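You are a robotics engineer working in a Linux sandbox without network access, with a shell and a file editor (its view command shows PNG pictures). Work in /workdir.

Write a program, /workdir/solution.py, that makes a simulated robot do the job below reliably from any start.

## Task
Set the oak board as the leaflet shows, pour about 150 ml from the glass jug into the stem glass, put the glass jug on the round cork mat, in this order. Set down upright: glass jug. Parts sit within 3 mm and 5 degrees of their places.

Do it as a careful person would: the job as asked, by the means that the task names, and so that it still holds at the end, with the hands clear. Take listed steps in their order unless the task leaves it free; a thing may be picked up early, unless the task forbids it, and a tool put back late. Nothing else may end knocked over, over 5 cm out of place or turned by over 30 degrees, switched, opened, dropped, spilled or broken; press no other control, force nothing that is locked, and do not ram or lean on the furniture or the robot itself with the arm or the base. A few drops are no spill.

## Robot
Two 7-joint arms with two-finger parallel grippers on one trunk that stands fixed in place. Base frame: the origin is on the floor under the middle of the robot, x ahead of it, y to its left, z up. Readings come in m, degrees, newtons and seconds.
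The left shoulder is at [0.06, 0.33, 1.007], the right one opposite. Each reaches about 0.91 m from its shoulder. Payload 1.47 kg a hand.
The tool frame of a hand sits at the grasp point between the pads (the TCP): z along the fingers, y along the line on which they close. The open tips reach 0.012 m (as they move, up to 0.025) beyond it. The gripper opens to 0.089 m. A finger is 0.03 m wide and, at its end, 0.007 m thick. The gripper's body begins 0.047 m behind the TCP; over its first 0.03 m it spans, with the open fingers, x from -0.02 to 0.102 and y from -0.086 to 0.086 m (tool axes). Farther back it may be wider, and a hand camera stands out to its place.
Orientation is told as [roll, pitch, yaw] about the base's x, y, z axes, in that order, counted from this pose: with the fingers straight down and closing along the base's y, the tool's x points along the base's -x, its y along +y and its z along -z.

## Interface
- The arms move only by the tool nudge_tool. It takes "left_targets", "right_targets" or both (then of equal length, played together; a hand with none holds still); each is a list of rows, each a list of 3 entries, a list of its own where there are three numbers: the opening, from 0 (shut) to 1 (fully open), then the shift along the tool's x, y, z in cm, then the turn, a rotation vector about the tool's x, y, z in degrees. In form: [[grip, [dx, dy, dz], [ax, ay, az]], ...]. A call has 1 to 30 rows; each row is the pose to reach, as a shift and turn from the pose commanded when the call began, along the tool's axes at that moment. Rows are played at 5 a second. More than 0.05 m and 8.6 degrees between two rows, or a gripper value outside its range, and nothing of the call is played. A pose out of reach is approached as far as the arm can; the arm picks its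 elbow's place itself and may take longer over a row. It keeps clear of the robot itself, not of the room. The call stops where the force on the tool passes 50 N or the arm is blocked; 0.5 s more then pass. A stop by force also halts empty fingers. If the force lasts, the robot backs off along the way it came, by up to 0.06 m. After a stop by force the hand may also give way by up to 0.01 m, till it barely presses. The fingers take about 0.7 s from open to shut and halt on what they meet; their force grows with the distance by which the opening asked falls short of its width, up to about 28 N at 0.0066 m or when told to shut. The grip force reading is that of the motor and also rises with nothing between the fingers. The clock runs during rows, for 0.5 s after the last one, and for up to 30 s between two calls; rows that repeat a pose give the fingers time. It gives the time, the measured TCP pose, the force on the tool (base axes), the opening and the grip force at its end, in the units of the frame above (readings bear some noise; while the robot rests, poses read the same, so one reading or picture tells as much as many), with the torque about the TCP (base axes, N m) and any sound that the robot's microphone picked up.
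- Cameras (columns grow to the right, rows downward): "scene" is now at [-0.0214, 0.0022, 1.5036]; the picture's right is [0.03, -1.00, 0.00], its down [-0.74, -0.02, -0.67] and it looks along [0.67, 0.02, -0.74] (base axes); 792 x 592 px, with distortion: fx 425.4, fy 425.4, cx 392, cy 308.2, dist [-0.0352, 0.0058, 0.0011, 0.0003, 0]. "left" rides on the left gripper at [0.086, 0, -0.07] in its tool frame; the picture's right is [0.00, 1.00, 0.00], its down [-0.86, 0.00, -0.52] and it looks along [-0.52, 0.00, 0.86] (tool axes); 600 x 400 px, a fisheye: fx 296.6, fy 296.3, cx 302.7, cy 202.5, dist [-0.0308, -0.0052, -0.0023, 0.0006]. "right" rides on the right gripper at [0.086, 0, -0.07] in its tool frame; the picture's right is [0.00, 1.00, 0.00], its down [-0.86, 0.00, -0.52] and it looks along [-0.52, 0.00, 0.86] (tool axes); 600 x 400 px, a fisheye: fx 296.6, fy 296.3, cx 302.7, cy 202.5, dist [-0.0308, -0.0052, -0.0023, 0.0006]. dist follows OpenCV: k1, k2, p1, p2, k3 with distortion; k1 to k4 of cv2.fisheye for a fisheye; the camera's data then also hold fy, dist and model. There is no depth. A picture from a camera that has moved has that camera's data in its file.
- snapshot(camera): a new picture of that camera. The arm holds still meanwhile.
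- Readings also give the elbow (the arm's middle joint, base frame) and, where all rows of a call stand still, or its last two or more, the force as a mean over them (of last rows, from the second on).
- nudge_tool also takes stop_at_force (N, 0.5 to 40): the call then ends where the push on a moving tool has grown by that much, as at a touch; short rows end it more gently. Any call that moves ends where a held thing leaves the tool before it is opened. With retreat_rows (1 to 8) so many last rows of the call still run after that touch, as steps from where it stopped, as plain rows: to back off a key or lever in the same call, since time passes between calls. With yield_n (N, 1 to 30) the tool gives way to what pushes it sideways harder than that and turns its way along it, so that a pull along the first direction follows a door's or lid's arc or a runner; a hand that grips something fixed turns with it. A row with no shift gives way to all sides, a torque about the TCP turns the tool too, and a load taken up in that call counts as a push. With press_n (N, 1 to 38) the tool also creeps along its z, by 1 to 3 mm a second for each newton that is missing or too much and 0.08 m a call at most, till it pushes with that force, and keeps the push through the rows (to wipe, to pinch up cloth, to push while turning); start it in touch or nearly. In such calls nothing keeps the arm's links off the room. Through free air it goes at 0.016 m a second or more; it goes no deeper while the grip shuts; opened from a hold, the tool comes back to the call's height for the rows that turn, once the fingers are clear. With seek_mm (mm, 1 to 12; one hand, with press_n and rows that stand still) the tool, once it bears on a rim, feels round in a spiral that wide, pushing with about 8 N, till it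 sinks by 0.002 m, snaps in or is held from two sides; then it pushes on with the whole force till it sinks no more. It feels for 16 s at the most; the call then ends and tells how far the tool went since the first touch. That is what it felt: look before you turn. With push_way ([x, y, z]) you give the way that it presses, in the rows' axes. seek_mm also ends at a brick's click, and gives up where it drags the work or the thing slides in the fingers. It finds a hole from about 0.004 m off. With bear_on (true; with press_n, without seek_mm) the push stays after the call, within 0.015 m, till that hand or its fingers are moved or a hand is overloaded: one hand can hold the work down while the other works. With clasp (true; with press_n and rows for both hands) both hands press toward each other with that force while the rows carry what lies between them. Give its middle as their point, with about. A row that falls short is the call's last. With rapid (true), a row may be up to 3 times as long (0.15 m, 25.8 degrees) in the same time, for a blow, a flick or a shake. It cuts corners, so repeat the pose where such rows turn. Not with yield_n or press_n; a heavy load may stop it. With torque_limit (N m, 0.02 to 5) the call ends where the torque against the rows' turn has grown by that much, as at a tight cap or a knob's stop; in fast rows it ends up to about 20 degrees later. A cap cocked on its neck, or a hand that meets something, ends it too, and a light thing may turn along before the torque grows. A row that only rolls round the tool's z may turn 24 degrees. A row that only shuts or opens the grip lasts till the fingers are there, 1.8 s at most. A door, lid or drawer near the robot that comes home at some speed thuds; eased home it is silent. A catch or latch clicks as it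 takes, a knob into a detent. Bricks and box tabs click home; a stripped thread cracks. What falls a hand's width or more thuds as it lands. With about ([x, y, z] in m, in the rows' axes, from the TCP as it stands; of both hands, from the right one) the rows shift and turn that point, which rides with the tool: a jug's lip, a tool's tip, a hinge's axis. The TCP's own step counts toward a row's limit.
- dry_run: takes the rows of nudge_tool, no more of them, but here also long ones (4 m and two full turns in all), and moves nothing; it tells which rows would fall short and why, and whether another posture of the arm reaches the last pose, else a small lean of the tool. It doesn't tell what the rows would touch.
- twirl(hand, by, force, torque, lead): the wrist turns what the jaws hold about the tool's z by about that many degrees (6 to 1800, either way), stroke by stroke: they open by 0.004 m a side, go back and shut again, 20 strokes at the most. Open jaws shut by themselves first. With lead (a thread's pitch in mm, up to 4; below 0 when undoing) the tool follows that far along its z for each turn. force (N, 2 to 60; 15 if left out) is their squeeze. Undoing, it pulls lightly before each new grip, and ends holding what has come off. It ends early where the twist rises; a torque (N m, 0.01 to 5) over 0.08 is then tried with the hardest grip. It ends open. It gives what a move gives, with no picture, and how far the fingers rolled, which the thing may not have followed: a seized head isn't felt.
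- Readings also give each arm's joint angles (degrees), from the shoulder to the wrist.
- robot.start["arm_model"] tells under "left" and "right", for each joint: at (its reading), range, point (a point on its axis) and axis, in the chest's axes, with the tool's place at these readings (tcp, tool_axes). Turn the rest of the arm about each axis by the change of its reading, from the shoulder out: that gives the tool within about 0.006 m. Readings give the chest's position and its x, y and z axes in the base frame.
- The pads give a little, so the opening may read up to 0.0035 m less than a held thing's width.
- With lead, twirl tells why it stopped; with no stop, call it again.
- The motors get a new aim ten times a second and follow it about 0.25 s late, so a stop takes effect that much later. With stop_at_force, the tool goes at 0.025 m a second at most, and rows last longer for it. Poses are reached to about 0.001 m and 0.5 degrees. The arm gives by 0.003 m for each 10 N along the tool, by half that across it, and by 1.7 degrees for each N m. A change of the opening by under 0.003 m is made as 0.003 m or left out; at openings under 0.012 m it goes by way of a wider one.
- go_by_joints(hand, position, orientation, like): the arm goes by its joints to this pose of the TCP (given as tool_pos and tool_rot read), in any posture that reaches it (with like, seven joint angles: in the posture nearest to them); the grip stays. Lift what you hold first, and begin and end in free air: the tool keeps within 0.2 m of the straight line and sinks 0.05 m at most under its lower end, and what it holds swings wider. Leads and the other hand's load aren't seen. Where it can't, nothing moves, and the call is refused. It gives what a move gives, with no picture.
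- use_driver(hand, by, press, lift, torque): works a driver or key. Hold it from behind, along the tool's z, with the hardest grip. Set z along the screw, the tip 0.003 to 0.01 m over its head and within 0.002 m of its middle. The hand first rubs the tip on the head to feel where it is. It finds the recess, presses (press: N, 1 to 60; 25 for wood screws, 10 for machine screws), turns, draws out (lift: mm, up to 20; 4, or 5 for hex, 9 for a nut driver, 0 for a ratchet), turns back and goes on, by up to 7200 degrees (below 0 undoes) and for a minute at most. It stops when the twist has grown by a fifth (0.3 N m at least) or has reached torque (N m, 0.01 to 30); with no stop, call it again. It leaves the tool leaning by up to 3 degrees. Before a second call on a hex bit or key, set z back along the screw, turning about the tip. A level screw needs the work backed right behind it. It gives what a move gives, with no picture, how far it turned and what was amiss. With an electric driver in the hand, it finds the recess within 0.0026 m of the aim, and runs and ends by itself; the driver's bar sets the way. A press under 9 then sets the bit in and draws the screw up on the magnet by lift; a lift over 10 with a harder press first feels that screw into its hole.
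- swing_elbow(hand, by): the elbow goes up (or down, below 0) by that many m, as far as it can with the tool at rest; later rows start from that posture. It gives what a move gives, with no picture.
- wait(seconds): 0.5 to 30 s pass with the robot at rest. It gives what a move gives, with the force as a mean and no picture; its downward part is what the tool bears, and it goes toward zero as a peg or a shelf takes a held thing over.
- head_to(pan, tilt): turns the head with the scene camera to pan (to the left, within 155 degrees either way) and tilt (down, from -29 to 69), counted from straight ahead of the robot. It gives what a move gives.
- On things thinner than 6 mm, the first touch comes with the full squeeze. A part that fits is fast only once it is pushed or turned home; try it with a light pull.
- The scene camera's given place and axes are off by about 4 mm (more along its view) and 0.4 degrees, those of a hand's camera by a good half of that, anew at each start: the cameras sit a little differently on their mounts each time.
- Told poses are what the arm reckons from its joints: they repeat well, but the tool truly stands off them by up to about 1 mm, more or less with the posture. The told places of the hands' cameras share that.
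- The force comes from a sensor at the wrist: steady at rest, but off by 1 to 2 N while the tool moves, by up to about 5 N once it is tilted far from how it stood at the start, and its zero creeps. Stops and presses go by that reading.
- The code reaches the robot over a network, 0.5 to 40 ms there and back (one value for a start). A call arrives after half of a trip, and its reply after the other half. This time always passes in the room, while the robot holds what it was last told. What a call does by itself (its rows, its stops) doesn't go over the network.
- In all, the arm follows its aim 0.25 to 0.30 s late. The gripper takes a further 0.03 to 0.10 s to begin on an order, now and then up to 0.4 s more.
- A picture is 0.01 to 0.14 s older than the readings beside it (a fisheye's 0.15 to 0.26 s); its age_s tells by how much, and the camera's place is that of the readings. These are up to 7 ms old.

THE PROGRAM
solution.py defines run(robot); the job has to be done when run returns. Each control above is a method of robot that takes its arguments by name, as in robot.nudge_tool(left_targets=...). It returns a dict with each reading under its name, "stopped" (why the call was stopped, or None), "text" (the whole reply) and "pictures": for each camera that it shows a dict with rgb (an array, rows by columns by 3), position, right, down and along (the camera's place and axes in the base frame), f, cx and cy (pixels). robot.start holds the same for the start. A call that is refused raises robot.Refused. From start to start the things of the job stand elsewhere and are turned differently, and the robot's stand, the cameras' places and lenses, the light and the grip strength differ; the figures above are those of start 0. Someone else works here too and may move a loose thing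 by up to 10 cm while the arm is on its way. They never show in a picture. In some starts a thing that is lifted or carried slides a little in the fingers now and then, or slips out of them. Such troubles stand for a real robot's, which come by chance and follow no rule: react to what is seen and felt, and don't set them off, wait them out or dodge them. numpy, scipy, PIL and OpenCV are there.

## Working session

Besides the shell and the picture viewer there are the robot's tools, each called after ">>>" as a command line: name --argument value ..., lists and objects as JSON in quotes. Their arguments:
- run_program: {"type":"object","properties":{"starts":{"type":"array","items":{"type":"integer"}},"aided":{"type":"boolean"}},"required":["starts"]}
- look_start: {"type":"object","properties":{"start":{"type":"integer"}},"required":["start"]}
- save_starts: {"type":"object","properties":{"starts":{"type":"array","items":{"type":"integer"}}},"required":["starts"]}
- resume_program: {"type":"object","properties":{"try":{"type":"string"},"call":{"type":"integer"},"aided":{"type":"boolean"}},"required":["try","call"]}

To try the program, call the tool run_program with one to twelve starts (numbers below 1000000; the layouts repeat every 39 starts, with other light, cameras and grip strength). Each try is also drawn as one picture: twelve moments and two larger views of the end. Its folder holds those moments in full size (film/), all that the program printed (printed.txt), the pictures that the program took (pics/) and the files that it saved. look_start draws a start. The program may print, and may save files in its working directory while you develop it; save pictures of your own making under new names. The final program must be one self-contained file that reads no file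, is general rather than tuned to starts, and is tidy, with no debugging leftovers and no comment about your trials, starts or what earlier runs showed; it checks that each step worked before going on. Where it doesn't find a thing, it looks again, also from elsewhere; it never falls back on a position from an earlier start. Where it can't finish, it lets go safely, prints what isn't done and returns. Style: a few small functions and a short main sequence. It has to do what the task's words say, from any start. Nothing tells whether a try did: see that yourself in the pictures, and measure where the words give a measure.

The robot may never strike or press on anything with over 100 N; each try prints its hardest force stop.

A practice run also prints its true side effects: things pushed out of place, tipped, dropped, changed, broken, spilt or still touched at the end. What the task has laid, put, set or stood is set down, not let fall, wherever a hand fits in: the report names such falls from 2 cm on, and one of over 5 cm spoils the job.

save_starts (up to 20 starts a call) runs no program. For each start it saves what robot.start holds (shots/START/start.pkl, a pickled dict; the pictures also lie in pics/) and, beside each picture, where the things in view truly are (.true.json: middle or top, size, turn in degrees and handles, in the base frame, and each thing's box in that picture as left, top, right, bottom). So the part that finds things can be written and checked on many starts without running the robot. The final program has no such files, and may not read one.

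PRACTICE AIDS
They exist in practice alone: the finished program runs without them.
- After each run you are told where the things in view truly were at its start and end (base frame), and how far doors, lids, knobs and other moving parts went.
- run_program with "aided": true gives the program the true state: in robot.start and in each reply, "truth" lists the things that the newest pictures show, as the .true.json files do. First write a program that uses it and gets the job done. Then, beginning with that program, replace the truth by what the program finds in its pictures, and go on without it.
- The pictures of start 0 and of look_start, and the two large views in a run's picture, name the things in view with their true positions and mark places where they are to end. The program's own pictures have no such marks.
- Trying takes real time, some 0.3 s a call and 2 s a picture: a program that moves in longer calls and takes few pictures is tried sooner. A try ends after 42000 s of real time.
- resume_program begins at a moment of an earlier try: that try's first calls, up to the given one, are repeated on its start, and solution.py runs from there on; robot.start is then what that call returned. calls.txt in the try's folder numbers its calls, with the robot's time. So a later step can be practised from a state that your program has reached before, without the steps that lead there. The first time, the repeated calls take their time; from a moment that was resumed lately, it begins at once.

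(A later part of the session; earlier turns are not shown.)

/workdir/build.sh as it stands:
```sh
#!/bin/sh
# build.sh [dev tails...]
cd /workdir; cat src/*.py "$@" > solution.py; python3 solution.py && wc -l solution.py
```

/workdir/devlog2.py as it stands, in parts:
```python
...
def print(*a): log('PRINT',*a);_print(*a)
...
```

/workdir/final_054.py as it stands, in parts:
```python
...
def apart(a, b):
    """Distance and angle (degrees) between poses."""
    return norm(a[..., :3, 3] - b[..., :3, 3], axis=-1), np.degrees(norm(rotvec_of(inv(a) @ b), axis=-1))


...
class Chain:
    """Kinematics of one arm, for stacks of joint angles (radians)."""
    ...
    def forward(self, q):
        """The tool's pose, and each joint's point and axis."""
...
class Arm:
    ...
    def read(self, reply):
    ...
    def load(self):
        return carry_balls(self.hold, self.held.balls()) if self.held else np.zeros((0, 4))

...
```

```bash
cd /workdir && cat > mv.py <<'EOF'
import pickle, numpy as np, sys
sys.argv=sys.argv[:1]
exec(open('final_054.py').read())
np.set_printoptions(precision=1, suppress=True, linewidth=220)
M=pickle.load(open('runs/060_start490/moves.pkl','rb'))
st=pickle.load(open('shots/490/start.pkl','rb'))
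C={s:Chain(st,s) for s in ('left','right')}
print(len(M), sum(m[2] is None for m in M))
rows=[]
for k,q0,q1,dur,text in M:
    if q1 is None: print('REF',text[:200]); continue
    q0,q1=np.array(q0),np.array(q1)
    c=C[k['hand']]
    tr=np.radians(q0+(q1-q0)*np.linspace(0,1,200)[:,None])
    T=c.forward(tr)[0]
    L=norm(np.diff(T[:,:3,3],axis=0),axis=1)
    A=apart(T[:-1],T[1:])[1]
    rows.append((dur,np.abs(q1-q0).max(),np.abs(q1-q0).argmax(),L.sum(),L.max()*199,A.sum(),A.max()*199,np.abs(q1-k['like']).max(),*np.abs(q1-q0)))
R=np.array(rows)
pickle.dump(R,open('mv.pkl','wb'))
o=np.argsort(R[:,1])
for r in R[o][::4]: print('%.2f max %.0f j%d  L %.2f Lm %.2f A %.0f Am %.0f dev %.1f'%tuple(r[:8]), r[8:])
print(M[5][4])
EOF
python3 mv.py
```

```text
198 0
1.80 max 8 j3  L 0.06 Lm 0.06 A 8 Am 8 dev 0.5 [6.1 6.8 7.4 7.7 3.9 5.7 4.8]
2.00 max 21 j6  L 0.17 Lm 0.17 A 28 Am 28 dev 1.2 [13.1  3.7  4.   6.7  5.6  3.2 20.6]
1.40 max 26 j5  L 0.27 Lm 0.27 A 1 Am 1 dev 1.6 [21.7 23.3  2.4  2.7  0.3 26.2 19. ]
1.40 max 29 j2  L 0.32 Lm 0.32 A 60 Am 60 dev 0.5 [12.1  0.7 28.6 16.2  0.6 18.1 17.8]
1.40 max 31 j4  L 0.19 Lm 0.21 A 31 Am 34 dev 0.3 [10.9 21.4  7.1  1.  31.2 25.3 20. ]
1.60 max 32 j0  L 0.33 Lm 0.38 A 55 Am 60 dev 1.2 [32.  31.2  5.9  0.9 30.8 18.1  8.8]
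2.30 max 32 j0  L 0.43 Lm 0.45 A 57 Am 60 dev 1.4 [32.4 23.9 32.   7.6 31.2 31.6 25.6]
1.40 max 33 j3  L 0.28 Lm 0.29 A 15 Am 16 dev 0.7 [17.1  0.9  6.5 33.   0.4 32.7 11.3]
2.20 max 35 j3  L 0.27 Lm 0.29 A 15 Am 20 dev 0.3 [ 6.8  4.  30.3 35.1  9.  32.7 32. ]
2.20 max 36 j6  L 0.21 Lm 0.23 A 42 Am 48 dev 0.2 [ 6.4  9.5  3.8 14.9 34.4 10.9 36. ]
1.60 max 38 j6  L 0.11 Lm 0.11 A 40 Am 40 dev 1.1 [ 6.2  3.5  2.7  5.7 14.   4.4 37.7]
2.40 max 39 j0  L 0.42 Lm 0.43 A 90 Am 90 dev 1.1 [38.7  2.2 18.1 12.4  2.8 16.  34.4]
2.40 max 41 j2  L 0.42 Lm 0.45 A 117 Am 119 dev 0.8 [25.9 31.6 40.7  1.3 29.2  8.4 37.8]
1.80 max 42 j1  L 0.62 Lm 0.77 A 115 Am 117 dev 1.3 [28.7 42.5 34.3 19.3 38.1 27.6 27.2]
2.50 max 43 j3  L 0.35 Lm 0.38 A 122 Am 135 dev 1.0 [39.1  2.   8.6 43.1 39.4 31.5 41.9]
2.40 max 44 j4  L 0.38 Lm 0.45 A 43 Am 65 dev 1.3 [29.2 19.7  0.8  9.4 43.8 35.1 23.7]
1.60 max 44 j4  L 0.49 Lm 0.56 A 42 Am 70 dev 1.4 [39.1 27.   0.6  8.1 44.1 43.  21.7]
2.50 max 46 j1  L 0.58 Lm 0.65 A 75 Am 77 dev 0.6 [39.2 45.8 17.6 31.   4.6 14.2 18.1]
2.60 max 46 j0  L 0.21 Lm 0.29 A 69 Am 71 dev 1.0 [46.2  6.8 11.3  6.4 12.8 46.2 19.6]
1.90 max 47 j1  L 0.59 Lm 0.65 A 17 Am 21 dev 5.0 [37.5 46.9 19.4 32.6  4.8 13.6 42. ]
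1.70 max 48 j1  L 0.62 Lm 0.66 A 123 Am 125 dev 2.2 [39.1 48.1 33.6 28.2  9.6  9.4 46.2]
2.60 max 49 j5  L 0.34 Lm 0.47 A 94 Am 106 dev 0.3 [42.4 10.8  2.7 35.5 33.5 49.2 24. ]
1.70 max 50 j6  L 0.23 Lm 0.24 A 58 Am 59 dev 1.4 [14.2 21.2 12.5 19.7  3.3 31.  50.3]
1.90 max 52 j1  L 0.63 Lm 0.72 A 58 Am 70 dev 0.4 [29.1 51.8 35.7 34.3 30.  12.4 30.1]
1.80 max 52 j4  L 0.32 Lm 0.34 A 94 Am 97 dev 8.8 [ 0.6  9.3 25.  24.3 52.2 12.7 13.9]
2.70 max 53 j3  L 0.30 Lm 0.39 A 47 Am 67 dev 0.4 [32.5 50.  29.5 53.  21.6  7.7 34.4]
2.00 max 55 j1  L 0.51 Lm 0.57 A 54 Am 58 dev 1.4 [48.4 54.8  9.8 44.9 25.9  8.2 15.9]
2.10 max 56 j1  L 0.37 Lm 0.41 A 42 Am 44 dev 0.2 [20.  56.3  4.8 47.4 28.9  9.9 16.4]
1.90 max 57 j6  L 0.28 Lm 0.33 A 64 Am 80 dev 1.2 [11.7 14.7  5.6  4.7 38.  29.6 57. ]
2.70 max 59 j1  L 0.49 Lm 0.51 A 74 Am 76 dev 3.5 [20.7 58.6 14.5 49.6 26.5  1.3 38.6]
2.70 max 59 j1  L 0.29 Lm 0.33 A 68 Am 71 dev 4.4 [ 3.3 59.3  5.7 47.9 25.5 13.6 57.6]
1.90 max 60 j6  L 0.24 Lm 0.24 A 56 Am 60 dev 2.9 [25.4 47.8 15.7 31.9 16.   2.8 59.7]
2.10 max 61 j0  L 0.35 Lm 0.45 A 90 Am 93 dev 1.2 [61.1 20.6  3.4  8.3  9.3 26.8 28.3]
2.20 max 63 j4  L 0.30 Lm 0.37 A 68 Am 73 dev 1.8 [26.7 46.6  0.2 16.2 63.2  8.  27.6]
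2.90 max 66 j5  L 0.18 Lm 0.23 A 70 Am 80 dev 3.2 [15.9  4.9 23.7 26.4  8.6 66.1 56.2]
2.10 max 67 j0  L 0.47 Lm 0.59 A 104 Am 104 dev 0.3 [67.3 10.4  7.1 17.7 56.1  0.6 14.8]
2.90 max 71 j4  L 0.43 Lm 0.70 A 80 Am 88 dev 1.0 [41.9 11.4 12.7 16.3 70.6 36.4 66.1]
2.40 max 74 j5  L 0.54 Lm 0.68 A 109 Am 121 dev 1.0 [54.  17.2  3.8 29.5 30.7 73.9 24.2]
3.00 max 75 j3  L 0.23 Lm 0.33 A 87 Am 124 dev 2.7 [48.2 58.4 72.1 74.8 30.9 47.1 45.2]
3.10 max 76 j6  L 0.26 Lm 0.30 A 94 Am 102 dev 0.6 [ 1.9 60.2  0.1 58.1 53.1 22.9 75.9]
2.30 max 78 j6  L 0.27 Lm 0.35 A 182 Am 208 dev 4.0 [ 0.4 53.7 46.4 44.  75.6 39.5 78. ]
2.30 max 80 j5  L 0.46 Lm 0.80 A 160 Am 186 dev 0.3 [31.7 38.3 38.9 69.3 56.  79.5 61.7]
2.40 max 84 j5  L 0.30 Lm 0.48 A 88 Am 115 dev 5.9 [22.9  6.8  7.6 36.1 31.1 84.1 76.1]
3.30 max 87 j4  L 0.63 Lm 0.96 A 192 Am 210 dev 0.8 [71.  34.1  2.4  7.5 86.6 31.7 56.4]
3.30 max 87 j6  L 0.05 Lm 0.08 A 120 Am 123 dev 2.4 [13.8  1.7 14.   6.3 34.1 19.2 87.3]
2.70 max 96 j3  L 0.22 Lm 0.39 A 83 Am 99 dev 0.6 [19.1 64.4 17.2 95.7 44.4 59.9 74. ]
2.90 max 110 j6  L 0.34 Lm 0.51 A 180 Am 193 dev 1.5 [ 66.4  12.5  23.4  35.6  38.   48.9 110. ]
3.10 max 117 j6  L 0.54 Lm 0.75 A 241 Am 270 dev 3.9 [ 66.8  47.8  35.3  38.4  85.   37.6 116.8]
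3.90 max 161 j6  L 0.23 Lm 0.39 A 188 Am 211 dev 0.5 [ 50.7  10.4  41.4  43.3   3.8 101.8 161.1]
4.40 max 187 j6  L 0.51 Lm 0.53 A 254 Am 256 dev 3.6 [ 43.2  37.8  13.4  73.7  15.7  63.3 187.4]
time: 27.2
left_tool_pos: [0.4505, 0.4995, 1.1001]
left_tool_rot: [0.0, 0.0, 179.8]
left_force: [0.1, -0.2, -0.1]
left_ft_torque: [0.03, 0.01, -0.01]
left_width: 0.0887
left_finger_force: 0.0
left_joint angles: [-21.2, -10.0, -2.0, 105.8, -0.4, 84.1, -23.4]
left_elbow: [0.06, 0.332, 1.3049]
right_tool_pos: [0.4507, -0.4993, 1.1003]
right_tool_rot: [0.2, 0.1, -89.9]
right_force: [-0.3, -0.3, -0.1]
right_ft_torque: [0.04, -0.05, 0.0]
right_width: 0.0887
right_finger_force: 0.2
right_joint angles: [11.1, -11.9, -30.5, 105.9, -5.9, 84.3, -108.4]
right_elbow: [0.049, -0.3591, 1.303]
chest position: [-0.0001, -0.0, 1.007]
chest axes: [[1.0, -0.0001, 0.0], [0.0001, 1.0, 0.0], [0.0, 0.0, 1.0]]
head pan, tilt: [-0.1, 52.0]
```

```bash
cd /workdir && for r in runs/05[5-9]*; do echo == $r; cat $r/printed.txt | cut -c1-220 | tail -12; done; cat k490b.py; python3 - <<'EOF'
import pickle, numpy as np
np.set_printoptions(precision=2, suppress=True, linewidth=200)
R=pickle.load(open('mv.pkl','rb'))
res=R[:,0]-np.maximum(R[:,1],30)/50
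print(np.histogram(res,bins=np.arange(0.4,2.2,0.1)))
big=res>1.25
for i,n in enumerate('dur max j L Lm A Am dev'.split()): print(n,R[big,i].mean(),R[~big,i].mean())
EOF
```

```text
== runs/055_start490
time: 914.0
left_tool_pos: [0.4532, 0.3985, 0.8745]
left_tool_rot: [-0.1, -29.8, 30.1]
left_force: [0.2, 0.0, -0.1]
left_ft_torque: [0.01, 0.03, 0.01]
left_width: 0.0887
left_finger_force: 0.1
left_joint angles: [-13.4, -16.2, 0.7, 160.2, -48.5, 11.0, -116.8]
left_elbow: [0.03, 0.3219, 1.3032]
right
[-13.4, -16.2, 0.7, 160.2, -48.5, 11.0, -116.8] [0.4532, 0.3984, 0.8745] [-0.2, -29.8, 30.1] [0.03, 0.3219, 1.3032] 0.0887
== runs/056_start490
taken
[51.7, 42.7, -32.9, 58.6, -12.9, 88.5, 50.6] [0.6445, 0.1017, 1.0194] [-27.3, 22.6, -161.2] [0.226, 0.1659, 1.1919] 0.0887
== runs/057_start490
4.7999999999999545 None
['time: 913.0', 'left_tool_pos: [0.453, 0.3984, 0.8742]', 'left_tool_rot: [0.1, -29.9, 29.9]', 'left_force: [0.4, -0.1, -0.2]', 'left_ft_torque: [0.02, 0.06, 0.03]', 'left_width: 0.0887', 'left_finger_force: 0.0', 'left_
== runs/059_start490
dz 0 legs 1 gap 30 32 5.9s [ -14.3  -16.2    1.4  160.2  -49.8   10.6 -115.4] [573. 275. 782.]
from lib import *
S=pickle.load(open('shots/490/start.pkl','rb'));c=Chain(S,'left')
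q0=np.radians([51.7,42.7,-32.9,58.6,-12.9,88.5,50.6]);q1=np.radians([-13.4,-16.2,.7,160.2,-48.5,11,-116.8])
g=Glass('glass');g.pose=shift(.644,.199,.75)
G=shift(.4532,.3985,.8745)@pose(Rotation.from_euler('xyz',[0,-30,30],degrees=True).as_rotvec())@turn('y',180)
Q,ok=c.postures(G[None],4)
def gap(a,b):
    q=a+(b-a)*np.linspace(0,1,100)[:,None];B=np.concatenate([c.balls(q),carry_balls(c.forward(q)[0],hand_balls(.089))],-2)
    return 1000*clearance(g.solids(),B).min()
for q,o in zip(Q[0],ok[0]): print(np.degrees(q).round(1),o,'strain %.2f'%c.strain(q),'gap %.0f'%gap(q0,q))
print(gap(q0,q1),np.degrees(c.limits).round().tolist())
(array([ 0,  3, 20, 75, 19, 17,  0,  0,  1,  0,  8, 37, 18,  0,  0,  0,  0]), array([0.4, 0.5, 0.6, 0.7, 0.8, 0.9, 1. , 1.1, 1.2, 1.3, 1.4, 1.5, 1.6, 1.7, 1.8, 1.9, 2. , 2.1]))
dur 2.652380952380959 2.0437037037037
max 54.28095238095238 62.79851851851851
j 3.5238095238095237 3.7555555555555555
L 0.34526887346167273 0.32749084489068664
Lm 0.4167333585028697 0.40452203813717896
A 72.85196872034803 81.0649928405526
Am 81.34579143452879 90.77692553746213
dev 1.3173003624485793 2.0486440350459354
```

```bash
cd /workdir
sed -i 's/^PASSES = .*/PASSES = [(0.06, 1), (0.04, 1), (0.02, 1), (0, 2), (0, 4), (-0.01, 2), (-0.02, 2), (-0.025, 2), (-0.03, 2), (-0.035, 2), (-0.04, 2), (-0.05, 2)]/' probe490.py && ./build.sh probe490.py; head -5 runs/054_start490/calls.txt; sed -n 545,552p runs/054_start490/calls.txt | cut -c1-250
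```

```text
1703 solution.py
1 1.5 s head_to
2 3.7 s go_by_joints
3 4.7 s wait
4 7.1 s go_by_joints
5 8.2 s wait
545 903.6 s snapshot
546 907.1 s go_by_joints
547 908.1 s wait
548 908.2 s snapshot
549 914.0 s go_by_joints
550 915.0 s wait
551 915.1 s snapshot
552 918.0 s go_by_joints
```

>>> resume_program --try "054_start490" --call 548 --aided true

```text
start 490: the program ran to its end; ended at 1063 s after 90 calls; force stops 0; side effects: none; picture: runs/061_start490/film.png
truly, at the start (base frame, m): oak board middle [0.644, 0.099, 0.752], turned -89.0 degrees; stem glass middle [0.694, 0.412, 0.833], turned -79.0 degrees; jar of sesame seeds middle [0.398, -0.066, 0.76], turned 177.0 degrees; jar of hemp seeds middle [0.614, -0.188, 0.79], turned -155.0 degrees; jar of chia seeds middle [0.507, -0.307, 0.79], turned -13.0 degrees; covered dish of goji berries middle [0.586, -0.384, 0.767], turned -9.0 degrees; garnish strawberry middle [0.453, -0.319, 0.761], turned -94.0 degrees; wooden seed scoop middle [0.43, -0.221, 0.762], turned 89.0 degrees; red paper straw middle [0.525, 0.439, 0.759], turned 11.0 degrees; green paper straw middle [0.564, 0.447, 0.759], turned 11.0 degrees; glass jug middle [0.668, 0.544, 0.808], turned 11.0 degrees; round cork mat top [0.445, 0.12, 0.748], turned -111.0 degrees
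truly, at the end (base frame, m): oak board middle [0.644, 0.099, 0.752], turned -89.0 degrees; stem glass middle [0.62, 0.3, 0.782], turned -170.0 degrees; jar of sesame seeds middle [0.683, 0.1, 0.792], turned 164.0 degrees; jar of hemp seeds middle [0.685, 0.037, 0.792], turned -92.0 degrees; jar of chia seeds middle [0.686, -0.025, 0.792], turned -105.0 degrees; covered dish of goji berries middle [0.611, -0.013, 0.772], turned 174.0 degrees; garnish strawberry middle [0.607, 0.05, 0.763], turned 134.0 degrees; wooden seed scoop middle [0.606, 0.103, 0.796], turned -89.0 degrees; red paper straw middle [0.525, 0.439, 0.759], turned 11.0 degrees; green paper straw middle [0.576, 0.448, 0.756], turned -179.0 degrees; glass jug middle [0.668, 0.544, 0.808], turned 11.0 degrees; round cork mat top [0.445, 0.12, 0.748], turned -111.0 degrees; dark grey board middle [0.624, 0.459, 0.749], turned -79.0 degrees; round cork mat middle [0.445, 0.12, 0.744], turned -111.0 degrees; dark grey board middle [0.519, -0.25, 0.749], turned -90.0 degrees
dz 0.06 legs 1 gap 100 100 5.3s [  -6.3  -26.8   -2.   158.6  -31.2   22.9 -132.2] [644. 199. 835.]
dz 0.04 legs 1 gap 76 78 5.2s [  -6.4  -23.5   -3.5  159.4  -36.2   19.1 -128.1] [644. 199. 835.]
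dz 0.02 legs 1 gap 54 55 5.1s [  -9.9  -20.1   -1.2  160.2  -42.2   15.1 -122.1] [644. 199. 835.]
dz 0 legs 2 gap 31 32 5.8s [ -13.9  -16.1    0.9  160.2  -49.7   10.8 -115.8] [644. 199. 835.]
dz 0 legs 4 gap 30 31 7.4s [ -14.9  -16.     1.9  160.3  -50.4   10.4 -115.1] [644. 199. 835.]
dz -0.01 legs 2 gap 20 21 5.8s [ -17.6  -14.     3.7  159.8  -54.9    8.9 -110.8] [644. 199. 835.]
dz -0.02 legs 2 gap 10 11 5.7s [ -21.6  -11.8    6.8  159.   -60.7    7.3 -106. ] [644. 199. 835.]
dz -0.025 legs 2 gap 6 8 5.7s [ -22.8  -10.5    7.5  158.4  -64.8    6.8 -102.1] [644. 199. 835.]
dz -0.03 legs 2 gap 1 5 5.8s [-22.4  -9.2   6.4 157.6 -70.6   6.5 -96.7] [644. 199. 835.]
dz -0.035 legs 2 gap -3 1 5.6s [-24.1  -7.9   7.9 156.9 -74.5   6.2 -92.9] [620. 300. 782.]
```

```bash
cd /workdir; ./build.sh; cat src/40_table.py
```

```text
1673 solution.py


# ---------------------------------------------------------------- keeping track of the table

LEANS = turn("z", np.arange(9) * 45) @ turn("y", 8 * np.sign(np.arange(9)))  # the ways to stand in a hole


class Table:
    """The robot's picture of what stands where."""

    def __init__(self, robot):
        self.robot, self.arms = robot, [Arm(robot, "left"), Arm(robot, "right")]
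        self.board, self.leaflet, self.cork = Board("board"), Leaflet("leaflet"), CorkMat("cork mat")
        self.mats = [GreyMat("left mat"), GreyMat("right mat")]
        self.scoop, self.glass, self.jug = Scoop("scoop"), Glass("glass"), Jug("jug")
        self.parts = [Jar("sesame jar"), Jar("hemp jar"), Jar("chia jar"), Dish("goji dish"), Strawberry("strawberry"),
                      self.scoop, self.glass, Straw("red straw", REDDER), Straw("green straw", GREENER)]
        self.flats, self.loose = [*self.mats, self.cork, self.board], [self.jug, *self.parts]
        self.perches, self.head_error, self.setbacks = {}, np.eye(4), 0

    def other(self, arm):
        return self.arms[arm is self.arms[0]]

    def holder(self, thing):
        return next((arm for arm in self.arms if arm.held is thing), None)

    def nearest(self, place):
        """The arm on that side, unless it is busy."""
        return min(self.arms, key=lambda arm: (arm.held is not None, -arm.outward * place[1]))

    def standing(self):
        """The loose things that are neither held nor in the board."""
        return [thing for thing in self.loose
                if thing.pose is not None and not self.holder(thing) and not self.board.takes(thing)]

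    def props(self):
        """The small stands on which the rods lay at first."""
        return [Solid(shift(*(perch @ shift(z=z))[:2, 3], TABLE + 0.01)
                      @ turn("z", np.degrees(np.arctan2(perch[1, 2], perch[0, 2]))), (0.005, 0.011, 0.01))
                for thing, perch in self.perches.items() for z in thing.props]

    def floor(self):
        return [Solid(shift(1.2, 0, TABLE - 0.2), (1, 1, 0.2)), *self.props(), *(s for flat in self.flats for s in flat.solids())]

    def uprights(self, *without):
        return [solid for thing in (self.leaflet, *self.loose) if thing not in without and not self.holder(thing)
                for solid in thing.solids()]

    def solids(self, arm):
        """All that an arm has to keep clear of. Tall things that aren't found yet count with all the room they may take,
        and things that stand loose get a wide berth."""
        unknown = [solid for thing, solid in ((self.glass, Solid(shift(0.8, 0, TABLE), (0.55, 1, 0.18))),
                                              (self.leaflet, Solid(shift(1, 0, TABLE), (0.38, 0.4, 0.28)))) if thing.pose is None]
        berths = [Solid(pose(place=middle), (0.1, middle[2] - TABLE - 0.018), True)
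                  for middle in (thing.middle(thing.pose) for thing in self.standing())]
        return self.floor() + self.uprights() + self.other(arm).solids() + unknown + berths

    def spots(self, centre, radius, thing, step=0.008):
        """Points on whatever is the ground round the centre, where nothing else stands."""
        across = np.arange(-radius, radius, step)
        spots = np.column_stack(grid(centre[0] + across, centre[1] + across, TABLE))
        spots = spots[(spots[:, 0] > 0.22) & (spots[:, 0] < 1)]
        if thing in self.loose:
            for flat in self.flats:
                spots[clearance(flat.solids(), np.insert(spots, 3, 0.001, 1)[:, None]) < 0, 2] = TABLE + flat.height
            spots = spots[clearance(self.uprights(thing), np.insert(spots + (0, 0, 0.015), 3, 0.004, 1)[:, None]) > 0]
            spots = spots[distance(Solid(self.leaflet.pose @ shift(y=0.2), (0.21, 0.2, 0.1)), spots) > 0.02]
        return spots

    def parking(self, thing):
        """Some poses in which the thing would rest on a mat with room round it.
        The cork mat is not for the jug yet, nor for what rolls."""
        across, dice = np.linspace(-0.07, 0.07, 7), self.arms[0].dice
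        spots = np.vstack([carry(mat.pose, np.column_stack(grid(across, across, mat.height))) for mat in self.mats]
                          + [self.cork.seat(thing)[:3, 3]] * (thing is not self.jug and not thing.props))
        poses = (pose(place=spots)[:, None] @ thing.ways()).reshape(-1, 4, 4)
        poses = poses @ turn("z", dice.uniform(0, 360 * (thing is self.jug), len(poses)))
        room = clearance(self.uprights(thing) + self.props(), carry_balls(poses, thing.balls()))
        cost = 0.05 * apart(poses, thing.pose)[0] - room - 0.005 * (tilt_of(poses) < 1) + dice.uniform(0, 0.02, len(poses))
        return poses[room > 0.015][np.argsort(cost[room > 0.015])[:60]]

    def find(self, thing, views, centre, radius):
        hunches = [] if thing.pose is None else [thing.pose]
        hunches += [self.board.seat(thing)] if thing in self.parts else []
        placed, share = thing.search(views, self.spots(centre, radius, thing, 0.008 if thing in self.loose else 0.012), hunches)
        score = thing.score(views, placed)
        found = min(share, score) > 0.22 and share + score > 0.32 + 1.35 * thing.plain
        if found:
            riders = [part for part in self.parts if thing is self.board and part.pose is not None and thing.takes(part)]
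            thing.pose = placed
            for part in riders:
                part.pose = thing.seat(part)
        return found

    def rest(self, *arms):
        for arm in arms or self.arms:
            arm.rest(self.solids(arm))

    def overview(self):
        self.rest()
        view = View(self.robot.snapshot(camera="scene")["pictures"]["scene"])
        view.pose = view.pose @ self.head_error
        for arm in self.arms:
            arm.mask(view)
        return view

    def look_round(self, spot, reach=0.37, elevations=(58, 58, 58), base=None, thing=None):
        """Pictures of a spot from several sides; of a thing at its place on a base, they are set true by that base."""
        arm, views = self.nearest(spot), []
        self.rest(self.other(arm))
        for elevation in elevations:
            view = arm.peek(spot, reach, elevation, self.solids(arm), [spot - earlier.pose[:3, 3] for earlier in views])
            self.other(arm).mask(view)
            views.append(view)
        if base:
            error = self.anchor(views, base)
            for view in views:
                view.pose = inv(error) @ view.pose
                view.pose, view.hole = inv(self.offset([view], base, 0.5, NARROW[1:])[0]) @ view.pose, base.hole(thing)
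        return views

    def survey(self):
        """Find everything: the board from the head, then each side of it from the hands."""
        self.robot.head_to(pan=0, tilt=52)
        above = self.overview()
        if not self.find(self.board, [above], (0.65, 0), 0.3):
            self.seek(self.board)
        centre = self.board.pose[:3, 3]
        sides = [centre + (-0.09, 0.35 * arm.outward, 0.03) for arm in self.arms]
        close = [self.look_round(side) for side in sides]
        self.board.pose, _ = self.board.fit(close[0] + close[1], self.board.pose, WIDE)
        error, _ = align([(above, self.board.shape)], lambda x, *_: inv(above.pose @ nudge_of(x)) @ self.board.pose,
                         [0.004] * 3 + [0.4] * 3, WIDE)
        above.pose, self.head_error = above.pose @ nudge_of(error), self.head_error @ nudge_of(error)
        both = [above] + close[0] + close[1]
        where = {self.mats[0]: (close[0], sides[0], 0.2), self.mats[1]: (close[1], sides[1], 0.2),
                 self.leaflet: (both, centre + (0.15, 0, 0), 0.17), self.cork: (both, centre - (0.2, 0, 0), 0.25)}
        for thing in (*where, *self.loose):
            side = int(not isinstance(thing, (Jug, Glass, Straw)))
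            if not self.find(thing, *where.get(thing, ([above] + close[side], sides[side], 0.33))):
                self.seek(thing)
            self.perches[thing] = thing.pose
        self.inspect(self.jug)  # the hands have to keep clear of its handle, which only shows from near by
        return True

    def seek(self, thing):
        """Look for a thing from above: where it was last, then all over the table."""
        last = [] if thing.pose is None else [thing.middle(thing.pose)[:2]]
        for x, y in (*last, (0.55, 0), (0.6, 0.4), (0.6, -0.4)):
            views = *self.look_round(np.array([x, y, TABLE + 0.03])), self.overview()
            if self.find(thing, [self.bare(view, thing) for view in views], (x, y), 0.33):
                return
        raise Trouble(f"the {thing.name} is nowhere to be seen")

    def follow(self, thing, views, loose=1.0, hunches=()):
        """Correct a thing's pose from new views. Tells whether they show it there; against the board, less has to show."""
        placed, share = thing.best_fit(views, (thing.pose, *hunches), loose)
        seen = share > min(thing.plain, 0.38 if self.board.takes(thing) else 1)
        if seen:
            thing.pose = placed
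        return seen

    def bare(self, view, *without):
        """The view without what loose things, but for those named, may hide."""
        view = copy(view)
        view.free = view.free.copy()
        for other in self.loose:
            arm = self.holder(other)
            if other not in without and other.pose is not None:
                view.hide(carry_balls(arm.tool @ arm.hold if arm else other.pose, other.balls()))
        return view

    def review(self, views, *without):
        """Check that the loose things which these views show from near by are still in their places."""
        for thing in self.standing():
            near = [self.bare(view, thing) for view in views if apart(view.pose, thing.pose)[0] < 0.45 and thing not in without]
            near = [view for view in near if view.shows(carry(thing.pose, thing.shape.probes[1])).mean() > 0.8]
            if near:
                placed, share = Thing.fit(thing, near, thing.pose, loose=0.5 * LEVEL)
                if share + likeness(thing.shape, near, placed) < 0.35:
                    raise Trouble(f"the {thing.name} is no longer where it was", thing)

    def offset(self, views, base, loose, spans):
        """The motion by which the base shows off its place in the views, and whether it does show near there."""
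        sights = [(self.bare(view), base.shape) for view in views if base]
        if sum(len(trace(view, shape, inv(view.pose) @ base.pose)[0]) for view, shape in sights) < 45:
            return np.eye(4), True
        x, share = align(sights, lambda x, view, _: inv(view.pose) @ base.pose @ nudge_of(x),
                         np.multiply((0.002, 0.002, 0.001, 0.15, 0.15, 0.4), loose), spans)
        return base.pose @ nudge_of(x) @ inv(base.pose), share > 0.2 and norm(x[:3]) < 0.007

    def anchor(self, views, base):
        """The error of a hand, from how the base shows in its views."""
        error, there = self.offset(views, base, 1, WIDE)
        if not there:
            raise Trouble(f"the {base.name} was not seen in its place", base)
        return error

    def inspect(self, thing, base=None):
        """Look closely at a thing; near its place on the base, at how it stands to that."""
        for _ in range(3):
            near = base if base and norm((thing.pose - base.seat(thing))[:2, 3]) < 0.02 else None
            views = self.look_round(thing.middle(thing.pose), 0.14 + thing.height / 2, (35, 35, 65), near, thing)
            seen = self.follow(thing, views, hunches=base.seat(thing) @ LEANS if near and thing.props else ())
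            if seen and near or self.find(thing, views, thing.middle(thing.pose), 0.05) or seen:
                sunk = (base.seat(thing) - thing.pose)[2, 3] if near else 0  # nothing lies deeper than its seat
                thing.pose = shift(z=max(0, sunk)) @ thing.pose
                thing.study(views)
                if norm(thing.middle(thing.pose) - thing.middle(self.perches[thing])) < 0.012:
                    self.perches[thing] = thing.pose
                return self.review(views, thing)
            self.seek(thing)
        raise Trouble(f"the {thing.name} does not show in close views")


class Watch:
    """Both hands' cameras on a held thing; the other hand's stands at the side, to see it sag and swing between the pads."""

    def __init__(self, table, arm, base, error):
        self.table, self.arm, self.helper, self.hole = table, arm, table.other(arm), base and base.hole(arm.held)
        view = self.helper.peek(arm.foot(), 0.12 + arm.held.height / 3, 20, table.solids(self.helper), arm.tool[:3, :3:2].T)
        arm.mask(view)
        self.post, self.shown = error @ inv(table.anchor([view], base)) @ view.pose, False

    def has_slid(self, slack=0.0):
        """Whether an end of the thing is seen further than slack from where it should be. If so, what is seen counts."""
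        arm, thing, views = self.arm, self.arm.held, [self.arm.look(), self.helper.look()]
        arm.mask(views[1])
        views[1].pose, views[0].hole, views[1].hole = self.post, self.hole, self.hole
        sag, swing = grid((0, -0.006, -0.012, -0.018), (0, -6, 6)) if slack else np.zeros((2, 1))
        views = [self.table.bare(view, thing, self.table.glass) for view in views]  # it shows through the glass
        seen, share = thing.best_fit(views, shift(z=sag) @ arm.tool @ turn("y", swing) @ arm.hold)
        self.shown = share > thing.plain
        ends = np.outer((0, thing.height), (0, 0, 1))
        slid = self.shown and norm(carry(seen - arm.tool @ arm.hold, ends), axis=1).max() > slack
        if slid:
            arm.hold = inv(arm.tool) @ seen
        return slid
```

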